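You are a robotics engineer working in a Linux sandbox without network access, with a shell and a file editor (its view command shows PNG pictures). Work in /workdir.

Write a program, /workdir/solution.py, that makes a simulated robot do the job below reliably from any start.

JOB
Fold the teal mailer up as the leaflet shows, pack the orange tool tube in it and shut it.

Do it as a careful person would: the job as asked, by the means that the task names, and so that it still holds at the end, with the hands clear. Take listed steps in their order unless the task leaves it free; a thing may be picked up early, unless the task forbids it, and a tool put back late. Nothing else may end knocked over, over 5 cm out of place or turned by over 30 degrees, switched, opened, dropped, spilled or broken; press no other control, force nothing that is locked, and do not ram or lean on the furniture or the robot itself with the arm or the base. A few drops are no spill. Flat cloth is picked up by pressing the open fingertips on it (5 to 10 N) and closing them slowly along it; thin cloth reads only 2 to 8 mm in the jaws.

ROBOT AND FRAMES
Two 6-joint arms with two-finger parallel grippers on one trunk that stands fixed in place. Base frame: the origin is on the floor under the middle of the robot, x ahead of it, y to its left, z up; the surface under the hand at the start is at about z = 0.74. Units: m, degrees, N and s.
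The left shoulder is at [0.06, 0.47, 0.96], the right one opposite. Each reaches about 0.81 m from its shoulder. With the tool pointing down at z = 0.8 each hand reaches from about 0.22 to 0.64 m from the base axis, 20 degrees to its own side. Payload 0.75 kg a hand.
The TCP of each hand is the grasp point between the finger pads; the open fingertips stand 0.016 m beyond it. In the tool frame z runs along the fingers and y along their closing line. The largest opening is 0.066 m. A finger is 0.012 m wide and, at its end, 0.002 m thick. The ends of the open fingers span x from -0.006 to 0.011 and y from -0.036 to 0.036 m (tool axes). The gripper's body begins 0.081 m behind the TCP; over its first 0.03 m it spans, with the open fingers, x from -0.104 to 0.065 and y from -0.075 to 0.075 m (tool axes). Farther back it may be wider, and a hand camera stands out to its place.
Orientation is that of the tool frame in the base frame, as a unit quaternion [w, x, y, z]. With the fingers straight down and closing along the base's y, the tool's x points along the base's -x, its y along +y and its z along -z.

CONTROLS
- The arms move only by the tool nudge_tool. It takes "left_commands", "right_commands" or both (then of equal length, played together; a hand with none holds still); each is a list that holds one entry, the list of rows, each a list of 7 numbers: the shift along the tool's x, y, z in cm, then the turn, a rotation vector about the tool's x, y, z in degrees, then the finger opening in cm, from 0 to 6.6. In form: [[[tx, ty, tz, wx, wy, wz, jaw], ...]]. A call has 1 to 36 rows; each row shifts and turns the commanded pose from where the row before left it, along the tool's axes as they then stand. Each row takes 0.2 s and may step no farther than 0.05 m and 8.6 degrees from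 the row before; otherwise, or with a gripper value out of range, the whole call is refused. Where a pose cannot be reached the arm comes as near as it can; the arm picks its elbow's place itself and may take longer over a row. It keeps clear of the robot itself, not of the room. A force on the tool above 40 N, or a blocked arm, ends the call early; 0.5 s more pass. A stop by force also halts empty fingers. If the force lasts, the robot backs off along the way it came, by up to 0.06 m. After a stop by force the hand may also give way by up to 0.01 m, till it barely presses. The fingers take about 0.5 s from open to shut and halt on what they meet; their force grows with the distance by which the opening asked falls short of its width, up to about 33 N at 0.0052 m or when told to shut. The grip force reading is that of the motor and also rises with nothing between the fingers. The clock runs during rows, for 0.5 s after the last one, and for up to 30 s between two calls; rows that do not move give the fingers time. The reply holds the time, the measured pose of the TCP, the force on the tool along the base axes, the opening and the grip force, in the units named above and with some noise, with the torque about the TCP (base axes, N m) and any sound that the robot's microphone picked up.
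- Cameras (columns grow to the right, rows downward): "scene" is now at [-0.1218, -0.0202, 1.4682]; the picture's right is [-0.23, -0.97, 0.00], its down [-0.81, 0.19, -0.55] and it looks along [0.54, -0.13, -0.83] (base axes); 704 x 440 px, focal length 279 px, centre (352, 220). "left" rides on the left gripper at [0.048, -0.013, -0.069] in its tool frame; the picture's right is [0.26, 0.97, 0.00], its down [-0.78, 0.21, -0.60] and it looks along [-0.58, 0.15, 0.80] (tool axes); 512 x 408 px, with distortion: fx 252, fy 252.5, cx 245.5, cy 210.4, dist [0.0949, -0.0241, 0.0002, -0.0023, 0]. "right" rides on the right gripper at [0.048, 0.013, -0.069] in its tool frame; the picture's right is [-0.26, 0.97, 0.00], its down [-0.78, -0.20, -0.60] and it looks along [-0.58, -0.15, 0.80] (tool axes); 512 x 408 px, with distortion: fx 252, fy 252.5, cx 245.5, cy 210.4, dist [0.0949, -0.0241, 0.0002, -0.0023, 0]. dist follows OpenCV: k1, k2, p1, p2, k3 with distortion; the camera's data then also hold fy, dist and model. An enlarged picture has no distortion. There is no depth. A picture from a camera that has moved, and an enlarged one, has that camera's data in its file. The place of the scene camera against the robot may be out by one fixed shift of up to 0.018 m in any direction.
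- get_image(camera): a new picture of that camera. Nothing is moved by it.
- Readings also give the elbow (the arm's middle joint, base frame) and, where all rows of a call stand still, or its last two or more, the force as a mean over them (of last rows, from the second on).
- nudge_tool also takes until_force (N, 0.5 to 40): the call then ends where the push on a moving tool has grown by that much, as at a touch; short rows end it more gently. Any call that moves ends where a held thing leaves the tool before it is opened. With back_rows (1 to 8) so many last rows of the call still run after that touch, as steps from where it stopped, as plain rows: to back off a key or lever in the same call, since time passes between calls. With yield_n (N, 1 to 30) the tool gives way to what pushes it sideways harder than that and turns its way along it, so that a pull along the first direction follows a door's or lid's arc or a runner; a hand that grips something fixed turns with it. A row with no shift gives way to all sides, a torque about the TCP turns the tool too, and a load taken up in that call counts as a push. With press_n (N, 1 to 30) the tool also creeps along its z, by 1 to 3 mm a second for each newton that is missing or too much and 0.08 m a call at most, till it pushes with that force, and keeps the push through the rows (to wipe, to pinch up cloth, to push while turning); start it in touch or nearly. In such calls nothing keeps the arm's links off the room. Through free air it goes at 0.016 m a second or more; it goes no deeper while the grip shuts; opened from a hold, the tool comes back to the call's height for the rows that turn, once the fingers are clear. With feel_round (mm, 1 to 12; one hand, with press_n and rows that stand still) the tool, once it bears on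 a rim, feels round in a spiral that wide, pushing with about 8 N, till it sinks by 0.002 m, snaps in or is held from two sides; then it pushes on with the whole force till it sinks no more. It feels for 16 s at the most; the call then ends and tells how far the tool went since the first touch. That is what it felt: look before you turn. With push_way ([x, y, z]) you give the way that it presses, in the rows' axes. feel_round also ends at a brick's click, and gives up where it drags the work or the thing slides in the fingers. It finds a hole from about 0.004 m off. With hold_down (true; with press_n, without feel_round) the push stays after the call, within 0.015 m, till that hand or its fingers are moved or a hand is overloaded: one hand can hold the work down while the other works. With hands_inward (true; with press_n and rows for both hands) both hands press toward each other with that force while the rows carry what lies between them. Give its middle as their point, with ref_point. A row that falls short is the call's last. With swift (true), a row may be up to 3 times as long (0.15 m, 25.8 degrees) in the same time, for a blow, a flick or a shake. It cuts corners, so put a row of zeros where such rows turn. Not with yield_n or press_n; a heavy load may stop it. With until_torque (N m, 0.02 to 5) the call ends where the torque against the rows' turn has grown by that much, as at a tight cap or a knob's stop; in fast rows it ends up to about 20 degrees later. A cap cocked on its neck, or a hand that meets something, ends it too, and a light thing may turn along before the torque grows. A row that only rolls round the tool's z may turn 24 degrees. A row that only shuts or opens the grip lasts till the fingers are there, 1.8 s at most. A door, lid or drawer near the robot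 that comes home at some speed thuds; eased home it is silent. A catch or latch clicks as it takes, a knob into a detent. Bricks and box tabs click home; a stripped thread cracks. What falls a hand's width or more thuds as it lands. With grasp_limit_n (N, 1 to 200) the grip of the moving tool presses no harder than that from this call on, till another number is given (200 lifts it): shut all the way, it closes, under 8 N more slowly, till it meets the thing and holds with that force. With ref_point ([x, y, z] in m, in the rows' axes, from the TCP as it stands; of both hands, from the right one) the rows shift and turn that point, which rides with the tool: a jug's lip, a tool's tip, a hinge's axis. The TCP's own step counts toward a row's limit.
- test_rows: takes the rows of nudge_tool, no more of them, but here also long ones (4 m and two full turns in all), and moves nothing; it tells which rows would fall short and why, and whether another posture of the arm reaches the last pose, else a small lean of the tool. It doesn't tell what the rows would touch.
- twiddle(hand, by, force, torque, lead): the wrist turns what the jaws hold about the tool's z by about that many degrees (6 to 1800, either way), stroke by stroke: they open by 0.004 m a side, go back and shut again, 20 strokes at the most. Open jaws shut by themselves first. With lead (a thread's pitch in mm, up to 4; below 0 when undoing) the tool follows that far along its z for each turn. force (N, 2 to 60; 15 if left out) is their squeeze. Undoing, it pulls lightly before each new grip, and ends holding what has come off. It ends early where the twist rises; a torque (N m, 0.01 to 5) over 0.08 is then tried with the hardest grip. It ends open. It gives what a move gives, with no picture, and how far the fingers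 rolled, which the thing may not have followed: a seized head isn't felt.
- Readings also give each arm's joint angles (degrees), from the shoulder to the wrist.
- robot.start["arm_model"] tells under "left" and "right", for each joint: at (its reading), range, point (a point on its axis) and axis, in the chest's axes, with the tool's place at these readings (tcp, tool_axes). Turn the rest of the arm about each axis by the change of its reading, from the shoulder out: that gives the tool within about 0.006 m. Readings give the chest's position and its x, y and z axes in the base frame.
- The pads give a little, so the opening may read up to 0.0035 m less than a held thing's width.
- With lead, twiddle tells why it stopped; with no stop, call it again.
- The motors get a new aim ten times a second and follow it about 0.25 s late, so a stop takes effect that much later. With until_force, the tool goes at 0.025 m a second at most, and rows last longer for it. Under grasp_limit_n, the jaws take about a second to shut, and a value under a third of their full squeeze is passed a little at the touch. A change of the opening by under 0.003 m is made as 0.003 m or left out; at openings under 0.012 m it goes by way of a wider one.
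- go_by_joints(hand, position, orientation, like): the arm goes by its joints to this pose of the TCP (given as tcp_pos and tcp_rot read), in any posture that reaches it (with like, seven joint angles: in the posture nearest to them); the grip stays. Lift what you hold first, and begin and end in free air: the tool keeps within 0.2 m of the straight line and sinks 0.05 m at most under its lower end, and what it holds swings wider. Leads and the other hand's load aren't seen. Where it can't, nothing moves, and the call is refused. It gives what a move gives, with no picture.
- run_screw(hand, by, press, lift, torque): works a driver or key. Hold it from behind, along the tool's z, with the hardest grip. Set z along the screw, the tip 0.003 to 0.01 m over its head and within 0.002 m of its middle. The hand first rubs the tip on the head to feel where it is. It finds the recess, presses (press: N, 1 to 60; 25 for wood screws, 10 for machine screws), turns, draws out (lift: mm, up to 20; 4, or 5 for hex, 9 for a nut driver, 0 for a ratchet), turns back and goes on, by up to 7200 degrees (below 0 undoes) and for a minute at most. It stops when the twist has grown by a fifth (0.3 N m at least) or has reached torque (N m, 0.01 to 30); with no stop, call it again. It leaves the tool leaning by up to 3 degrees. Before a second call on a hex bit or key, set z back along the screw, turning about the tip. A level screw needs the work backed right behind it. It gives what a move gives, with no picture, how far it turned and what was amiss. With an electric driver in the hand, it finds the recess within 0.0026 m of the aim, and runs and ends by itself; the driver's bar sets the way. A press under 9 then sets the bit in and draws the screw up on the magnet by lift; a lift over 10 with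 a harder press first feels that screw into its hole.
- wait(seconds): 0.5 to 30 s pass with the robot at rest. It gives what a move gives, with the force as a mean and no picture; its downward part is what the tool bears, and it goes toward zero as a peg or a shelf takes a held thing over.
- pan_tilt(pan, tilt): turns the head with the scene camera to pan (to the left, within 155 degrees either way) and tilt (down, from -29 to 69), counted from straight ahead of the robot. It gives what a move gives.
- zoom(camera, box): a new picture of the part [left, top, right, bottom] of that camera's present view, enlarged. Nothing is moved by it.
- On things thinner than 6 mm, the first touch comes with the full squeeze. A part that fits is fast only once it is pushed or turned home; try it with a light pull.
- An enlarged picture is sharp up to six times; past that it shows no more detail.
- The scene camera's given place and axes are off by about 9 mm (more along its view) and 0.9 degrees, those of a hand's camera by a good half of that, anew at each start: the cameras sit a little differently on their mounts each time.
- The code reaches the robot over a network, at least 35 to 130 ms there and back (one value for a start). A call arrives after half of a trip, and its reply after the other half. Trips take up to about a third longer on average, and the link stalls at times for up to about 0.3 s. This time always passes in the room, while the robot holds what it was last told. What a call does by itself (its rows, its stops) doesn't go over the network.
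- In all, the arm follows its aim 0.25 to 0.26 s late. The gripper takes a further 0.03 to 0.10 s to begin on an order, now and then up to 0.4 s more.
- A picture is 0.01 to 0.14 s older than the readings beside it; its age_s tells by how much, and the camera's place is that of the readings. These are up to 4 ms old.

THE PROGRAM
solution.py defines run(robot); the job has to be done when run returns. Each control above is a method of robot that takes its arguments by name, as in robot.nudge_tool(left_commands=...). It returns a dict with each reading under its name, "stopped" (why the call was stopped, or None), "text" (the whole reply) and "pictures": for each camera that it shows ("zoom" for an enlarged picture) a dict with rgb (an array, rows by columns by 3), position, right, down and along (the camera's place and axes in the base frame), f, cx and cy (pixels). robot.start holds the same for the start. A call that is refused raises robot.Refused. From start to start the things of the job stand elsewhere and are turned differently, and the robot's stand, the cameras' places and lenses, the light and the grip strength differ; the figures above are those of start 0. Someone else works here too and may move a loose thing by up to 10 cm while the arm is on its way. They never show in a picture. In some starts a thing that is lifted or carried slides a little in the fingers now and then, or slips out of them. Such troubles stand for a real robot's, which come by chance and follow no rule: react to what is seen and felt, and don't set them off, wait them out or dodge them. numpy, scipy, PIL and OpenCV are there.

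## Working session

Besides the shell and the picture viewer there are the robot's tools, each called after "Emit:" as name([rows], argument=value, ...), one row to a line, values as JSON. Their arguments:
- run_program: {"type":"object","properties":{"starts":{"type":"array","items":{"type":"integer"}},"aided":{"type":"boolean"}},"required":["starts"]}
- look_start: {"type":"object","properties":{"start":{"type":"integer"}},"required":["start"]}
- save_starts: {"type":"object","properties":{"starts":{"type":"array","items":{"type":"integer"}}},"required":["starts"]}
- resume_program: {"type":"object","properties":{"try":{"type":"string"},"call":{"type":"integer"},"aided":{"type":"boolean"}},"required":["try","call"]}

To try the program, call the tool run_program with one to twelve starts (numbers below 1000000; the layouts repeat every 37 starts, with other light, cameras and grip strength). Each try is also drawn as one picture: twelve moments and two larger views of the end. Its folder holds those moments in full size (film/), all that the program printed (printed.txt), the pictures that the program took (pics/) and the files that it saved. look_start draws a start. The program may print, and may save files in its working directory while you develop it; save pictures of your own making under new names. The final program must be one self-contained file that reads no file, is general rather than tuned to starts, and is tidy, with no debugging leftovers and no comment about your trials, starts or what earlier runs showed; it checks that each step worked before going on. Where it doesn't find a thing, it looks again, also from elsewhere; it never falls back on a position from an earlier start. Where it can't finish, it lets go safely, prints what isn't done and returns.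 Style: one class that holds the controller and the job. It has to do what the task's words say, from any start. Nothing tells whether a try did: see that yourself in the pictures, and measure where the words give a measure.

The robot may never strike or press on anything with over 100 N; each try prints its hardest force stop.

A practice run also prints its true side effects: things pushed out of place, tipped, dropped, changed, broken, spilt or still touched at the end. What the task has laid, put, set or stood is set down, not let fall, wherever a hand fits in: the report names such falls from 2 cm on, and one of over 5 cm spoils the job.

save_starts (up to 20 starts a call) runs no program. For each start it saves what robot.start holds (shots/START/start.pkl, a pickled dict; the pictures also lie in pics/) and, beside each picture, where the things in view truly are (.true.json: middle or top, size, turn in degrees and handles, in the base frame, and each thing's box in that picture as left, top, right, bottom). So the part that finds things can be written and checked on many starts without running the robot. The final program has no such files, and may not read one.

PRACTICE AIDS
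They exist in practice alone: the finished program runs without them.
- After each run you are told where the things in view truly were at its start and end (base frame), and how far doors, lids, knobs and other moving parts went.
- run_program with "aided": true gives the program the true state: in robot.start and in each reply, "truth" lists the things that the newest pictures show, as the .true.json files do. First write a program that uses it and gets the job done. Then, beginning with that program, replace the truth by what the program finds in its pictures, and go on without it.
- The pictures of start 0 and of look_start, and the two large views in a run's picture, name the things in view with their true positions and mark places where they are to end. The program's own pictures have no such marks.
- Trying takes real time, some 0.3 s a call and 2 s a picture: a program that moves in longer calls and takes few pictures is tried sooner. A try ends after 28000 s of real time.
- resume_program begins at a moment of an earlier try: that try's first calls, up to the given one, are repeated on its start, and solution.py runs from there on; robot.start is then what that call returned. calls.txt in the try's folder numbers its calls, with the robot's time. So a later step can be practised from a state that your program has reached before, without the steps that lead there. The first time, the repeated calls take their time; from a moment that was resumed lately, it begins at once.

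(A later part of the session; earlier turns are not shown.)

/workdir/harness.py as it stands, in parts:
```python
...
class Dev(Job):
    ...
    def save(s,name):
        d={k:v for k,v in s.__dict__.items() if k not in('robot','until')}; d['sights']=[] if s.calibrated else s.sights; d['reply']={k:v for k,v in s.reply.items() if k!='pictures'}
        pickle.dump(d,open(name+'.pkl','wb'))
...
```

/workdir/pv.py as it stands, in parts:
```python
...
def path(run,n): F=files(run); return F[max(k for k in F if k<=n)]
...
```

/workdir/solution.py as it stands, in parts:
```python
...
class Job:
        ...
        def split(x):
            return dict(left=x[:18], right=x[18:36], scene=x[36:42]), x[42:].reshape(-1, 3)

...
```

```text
truly, at the end (base frame, m): teal mailer middle [0.395, 0.007, 0.741], turned -86.0 degrees; teal mailer inside top [0.399, 0.007, 0.743], turned -86.0 degrees; leaflet middle [0.665, -0.122, 0.873], turned -86.0 degrees; teal mailer right wall top middle [0.401, -0.083, 0.794], turned to 93.3 degrees (shut 90.0, open 0.0); teal mailer left wall top middle [0.388, 0.097, 0.794], turned to 92.9 degrees (shut 90.0, open 0.0); teal mailer left back ear middle [0.419, 0.099, 0.766], turned to 89.5 degrees (shut 90.0, open 0.0); pin block middle [0.378, 0.535, 0.752], turned -90.0 degrees; teal mailer right back ear middle [0.432, -0.081, 0.766], turned to 89.5 degrees (shut 90.0, open 0.0); teal mailer right outer wall middle [0.401, -0.086, 0.768], turned to 89.5 degrees (shut 90.0, open 0.0); teal mailer left outer wall middle [0.388, 0.1, 0.768], turned to 89.5 degrees (shut 90.0, open 0.0); teal mailer right lid wing middle [0.4, -0.072, 0.773], turned to 98.3 degrees (shut 90.0, open 0.0); teal mailer right inner wall middle [0.401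, -0.079, 0.768], turned to 85.9 degrees (shut 90.0, open 0.0); teal mailer left inner wall middle [0.389, 0.093, 0.768], turned to 86.3 degrees (shut 90.0, open 0.0); teal mailer left lid wing middle [0.389, 0.086, 0.773], turned to 98.2 degrees (shut 90.0, open 0.0); teal mailer right front ear middle [0.369, -0.085, 0.767], turned to 89.5 degrees (shut 90.0, open 0.0); teal mailer left front ear middle [0.356, 0.094, 0.767], turned to 89.5 degrees (shut 90.0, open 0.0)
truly, parts that move: teal mailer left lid wing turns from 90 (shut) to 0 (open) degrees: -0 at the start, -3.1 to 172 on the way, 98.2 at the end; teal mailer left back ear turns from 90 (shut) to 0 (open) degrees: 0 at the start, -29.9 to 172 on the way, 89.5 at the end; teal mailer left inner wall turns from 90 (shut) to 0 (open) degrees: -0 at the start, -0.2 to 113.3 on the way, 86.3 at the end; teal mailer left wall top turns from 90 (shut) to 0 (open) degrees: -0 at the start, -0.1 to 98.7 on the way, 92.9 at the end; teal mailer lid turns from 90 (shut) to 0 (open) degrees: 0 at the start, -5 to 91.4 on the way, 91.3 at the end; teal mailer left outer wall turns from 90 (shut) to 0 (open) degrees: 0 at the start, -0.1 to 90.6 on the way, 89.5 at the end; teal mailer back wall turns from 90 (shut) to 0 (open) degrees: -0 at the start, -0 to 148.6 on the way, 91 at the end; teal mailer tuck flap turns from 90 (shut) to 0 (open) degrees: 0 at the start, 0 to 120 on the way, 88.2 at the end
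The mailer is folded, packed and shut.

start 221: the program ran to its end; ended at 959 s after 535 calls; force stops 0; side effects: none; picture: runs/102_start221/film.png
truly, at the start (base frame, m): teal mailer middle [0.358, 0.041, 0.741], turned -101.0 degrees; orange tool tube middle [0.657, 0.144, 0.753], turned -155.0 degrees; teal mailer inside top [0.362, 0.04, 0.743], turned -101.0 degrees; teal mailer right front ear middle [0.256, -0.055, 0.741], turned to -0.0 degrees (shut 90.0, open 0.0); teal mailer right outer wall middle [0.335, -0.077, 0.741], turned to -0.0 degrees (shut 90.0, open 0.0); teal mailer right wall top middle [0.329, -0.106, 0.741], turned to 0.0 degrees (shut 90.0, open 0.0); teal mailer right inner wall middle [0.323, -0.135, 0.741], turned to 0.0 degrees (shut 90.0, open 0.0); teal mailer front wall middle [0.277, 0.057, 0.741], turned to 0.0 degrees (shut 90.0, open 0.0); teal mailer right back ear middle [0.416, -0.088, 0.741], turned to 0.0 degrees (shut 90.0, open 0.0); teal mailer back wall middle [0.44, 0.024, 0.741], turned to -0.0 degrees (shut 90.0, open 0.0); teal mailer right lid wing middle [0.501, -0.091, 0.741], turned to 0.0 degrees (shut 90.0, open 0.0); teal mailer left front ear middle [0.301, 0.169, 0.741], turned to -0.0 degrees (shut 90.0, open 0.0); teal mailer lid middle [0.52, 0.008, 0.741], turned to -0.0 degrees (shut 90.0, open 0.0); teal mailer left outer wall middle [0.382, 0.158, 0.741], turned to -0.0 degrees (shut 90.0, open 0.0); teal mailer left back ear middle [0.461, 0.137, 0.741], turned to 0.0 degrees (shut 90.0, open 0.0); drilled hub middle [0.439, 0.688, 0.754], turned -110.0 degrees
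truly, at the end (base frame, m): teal mailer middle [0.393, 0.018, 0.741], turned -88.0 degrees; teal mailer inside top [0.397, 0.019, 0.743], turned -88.0 degrees; teal mailer left wall top middle [0.391, 0.109, 0.794], turned to 92.6 degrees (shut 90.0, open 0.0); teal mailer left back ear middle [0.422, 0.109, 0.766], turned to 89.5 degrees (shut 90.0, open 0.0); teal mailer left outer wall middle [0.391, 0.112, 0.768], turned to 89.5 degrees (shut 90.0, open 0.0); teal mailer left inner wall middle [0.391, 0.105, 0.768], turned to 86.6 degrees (shut 90.0, open 0.0); teal mailer left lid wing middle [0.391, 0.098, 0.773], turned to 98.0 degrees (shut 90.0, open 0.0); teal mailer left front ear middle [0.359, 0.108, 0.767], turned to 89.5 degrees (shut 90.0, open 0.0); teal mailer right wall top middle [0.395, -0.072, 0.794], turned to 92.0 degrees (shut 90.0, open 0.0); yellow hose plug middle [0.474, -0.439, 0.747], turned 0.0 degrees; blue hose plug middle [0.429, -0.444, 0.747], turned 0.0 degrees; red hose plug middle [0.384, -0.419, 0.747], turned 0.0 degrees; teal mailer lid middle [0.394, 0.019, 0.792], turned to 91.4 degrees (shut 90.0, open 0.0); teal mailer right outer wall middle [0.396, -0.075, 0.768], turned to 89.5 degrees (shut 90.0, open 0.0); teal mailer right inner wall middle [0.395, -0.068, 0.768], turned to 87.2 degrees (shut 90.0, open 0.0); teal mailer right lid wing middle [0.396, -0.061, 0.773], turned to 98.2 degrees (shut 90.0, open 0.0)
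truly, parts that move: teal mailer right front ear turns from 90 (shut) to 0 (open) degrees: -0 at the start, -43.9 to 172 on the way, 89.5 at the end; teal mailer right outer wall turns from 90 (shut) to 0 (open) degrees: -0 at the start, -0.1 to 90.5 on the way, 89.5 at the end; teal mailer right wall top turns from 90 (shut) to 0 (open) degrees: 0 at the start, -0.3 to 99.2 on the way, 92 at the end; teal mailer right inner wall turns from 90 (shut) to 0 (open) degrees: 0 at the start, -0.9 to 115.9 on the way, 87.2 at the end; teal mailer front wall turns from 90 (shut) to 0 (open) degrees: 0 at the start, 0 to 152.2 on the way, 89.4 at the end; teal mailer right back ear turns from 90 (shut) to 0 (open) degrees: 0 at the start, -29.7 to 172 on the way, 89.5 at the end; teal mailer back wall turns from 90 (shut) to 0 (open) degrees: -0 at the start, -0 to 148.6 on the way, 90.9 at the end; teal mailer right lid wing turns from 90 (shut) to 0 (open) degrees: 0 at the start, -1.8 to 172 on the way, 98.2 at the end
The mailer is folded, packed and shut.
```

```bash
cd /workdir && python3 - <<'E'
import glob,os
from PIL import Image,ImageDraw
ds=sorted(glob.glob('runs/102_start*')); W,H=300,188; C=6; M=Image.new('RGB',(W*C,H*4))
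for i,d in enumerate(ds):
    f=sorted(glob.glob(d+'/pics/*_zoom.png'),key=lambda p:int(os.path.basename(p).split('_')[0]))
    for j,p in enumerate((f[-6],f[-1])):
        im=Image.open(p).convert('RGB').resize((W,H)); ImageDraw.Draw(im).text((3,3),d[5:],fill='red'); M.paste(im,(W*(i%C),H*(j+2*(i//C))))
M.save('m.png')
E
cmp solution.py final_v14.py && cmp solution.py runs/102_start221/solution.py && echo same; grep -H "While" runs/10[012]_start*/printed.txt | cut -c6-130
```

```text
same
100_start63/printed.txt:While trying to put the tube aside: the tube is not in the jaws
100_start63/printed.txt:While trying to put the tube aside: the tube is not in the jaws
100_start64/printed.txt:While trying to raise the back wall: stopped in row 5 (right hand): the force on the tool passed its 
100_start70/printed.txt:While trying to put the tube aside: the tube is not in the jaws
100_start70/printed.txt:While trying to pack the tube: the tube may have been moved
101_start190/printed.txt:While trying to pack the tube: the tube is not in the jaws
101_start190/printed.txt:While trying to put the tube aside: the tube may have been moved
101_start190/printed.txt:While trying to put the tube aside: the tube is not in the jaws
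101_start192/printed.txt:While trying to pack the tube: the tube is not in the jaws
102_start197/printed.txt:While trying to slide the mailer: a hand fell short of its way
102_start207/printed.txt:While trying to pack the tube: the tube may have been moved
```

View /workdir/m.png

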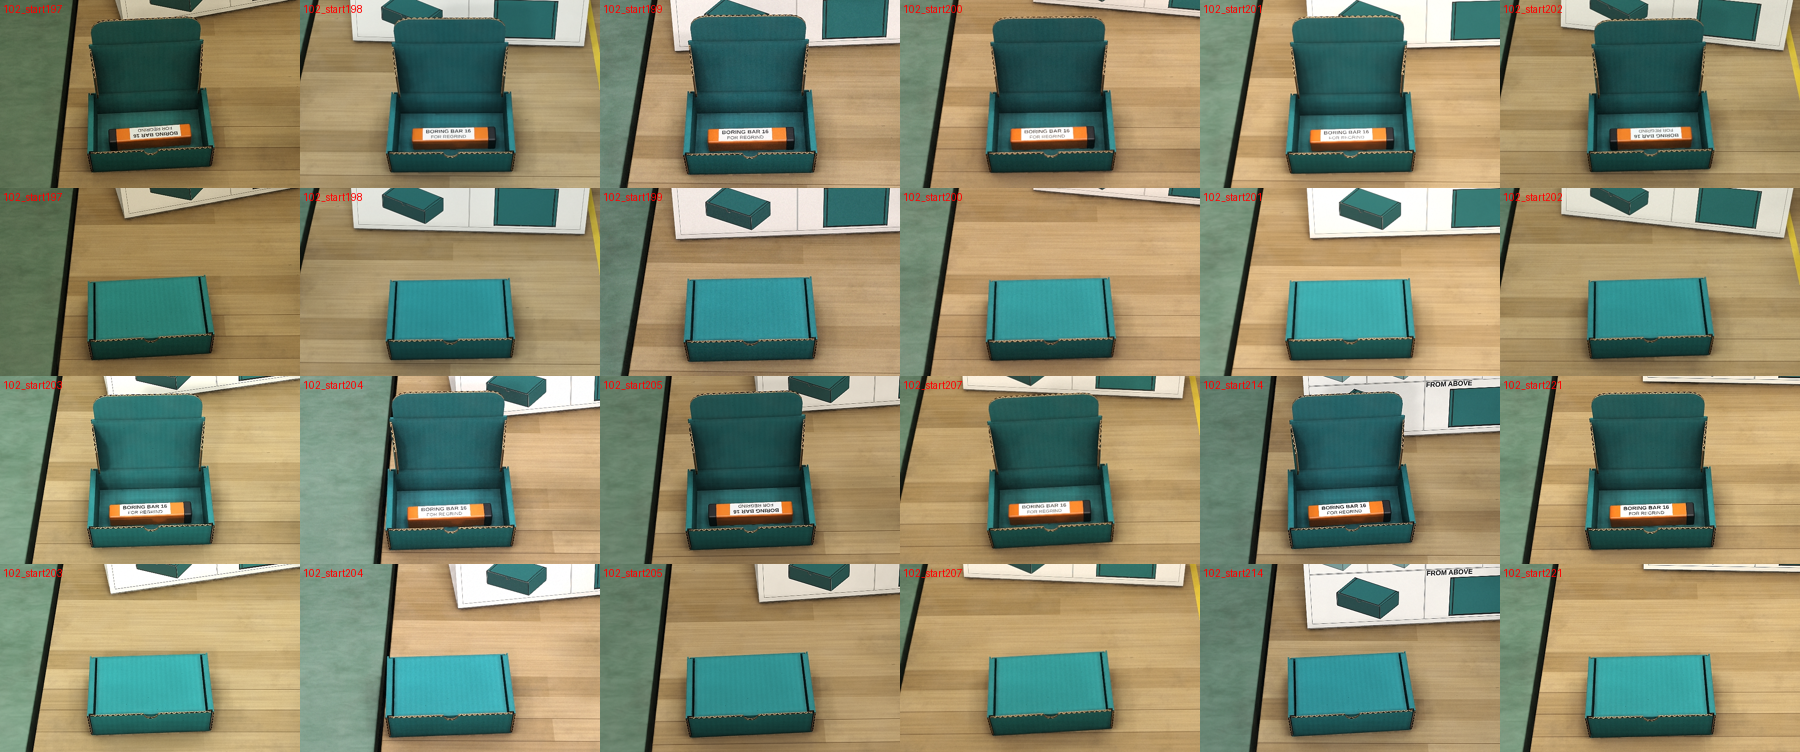

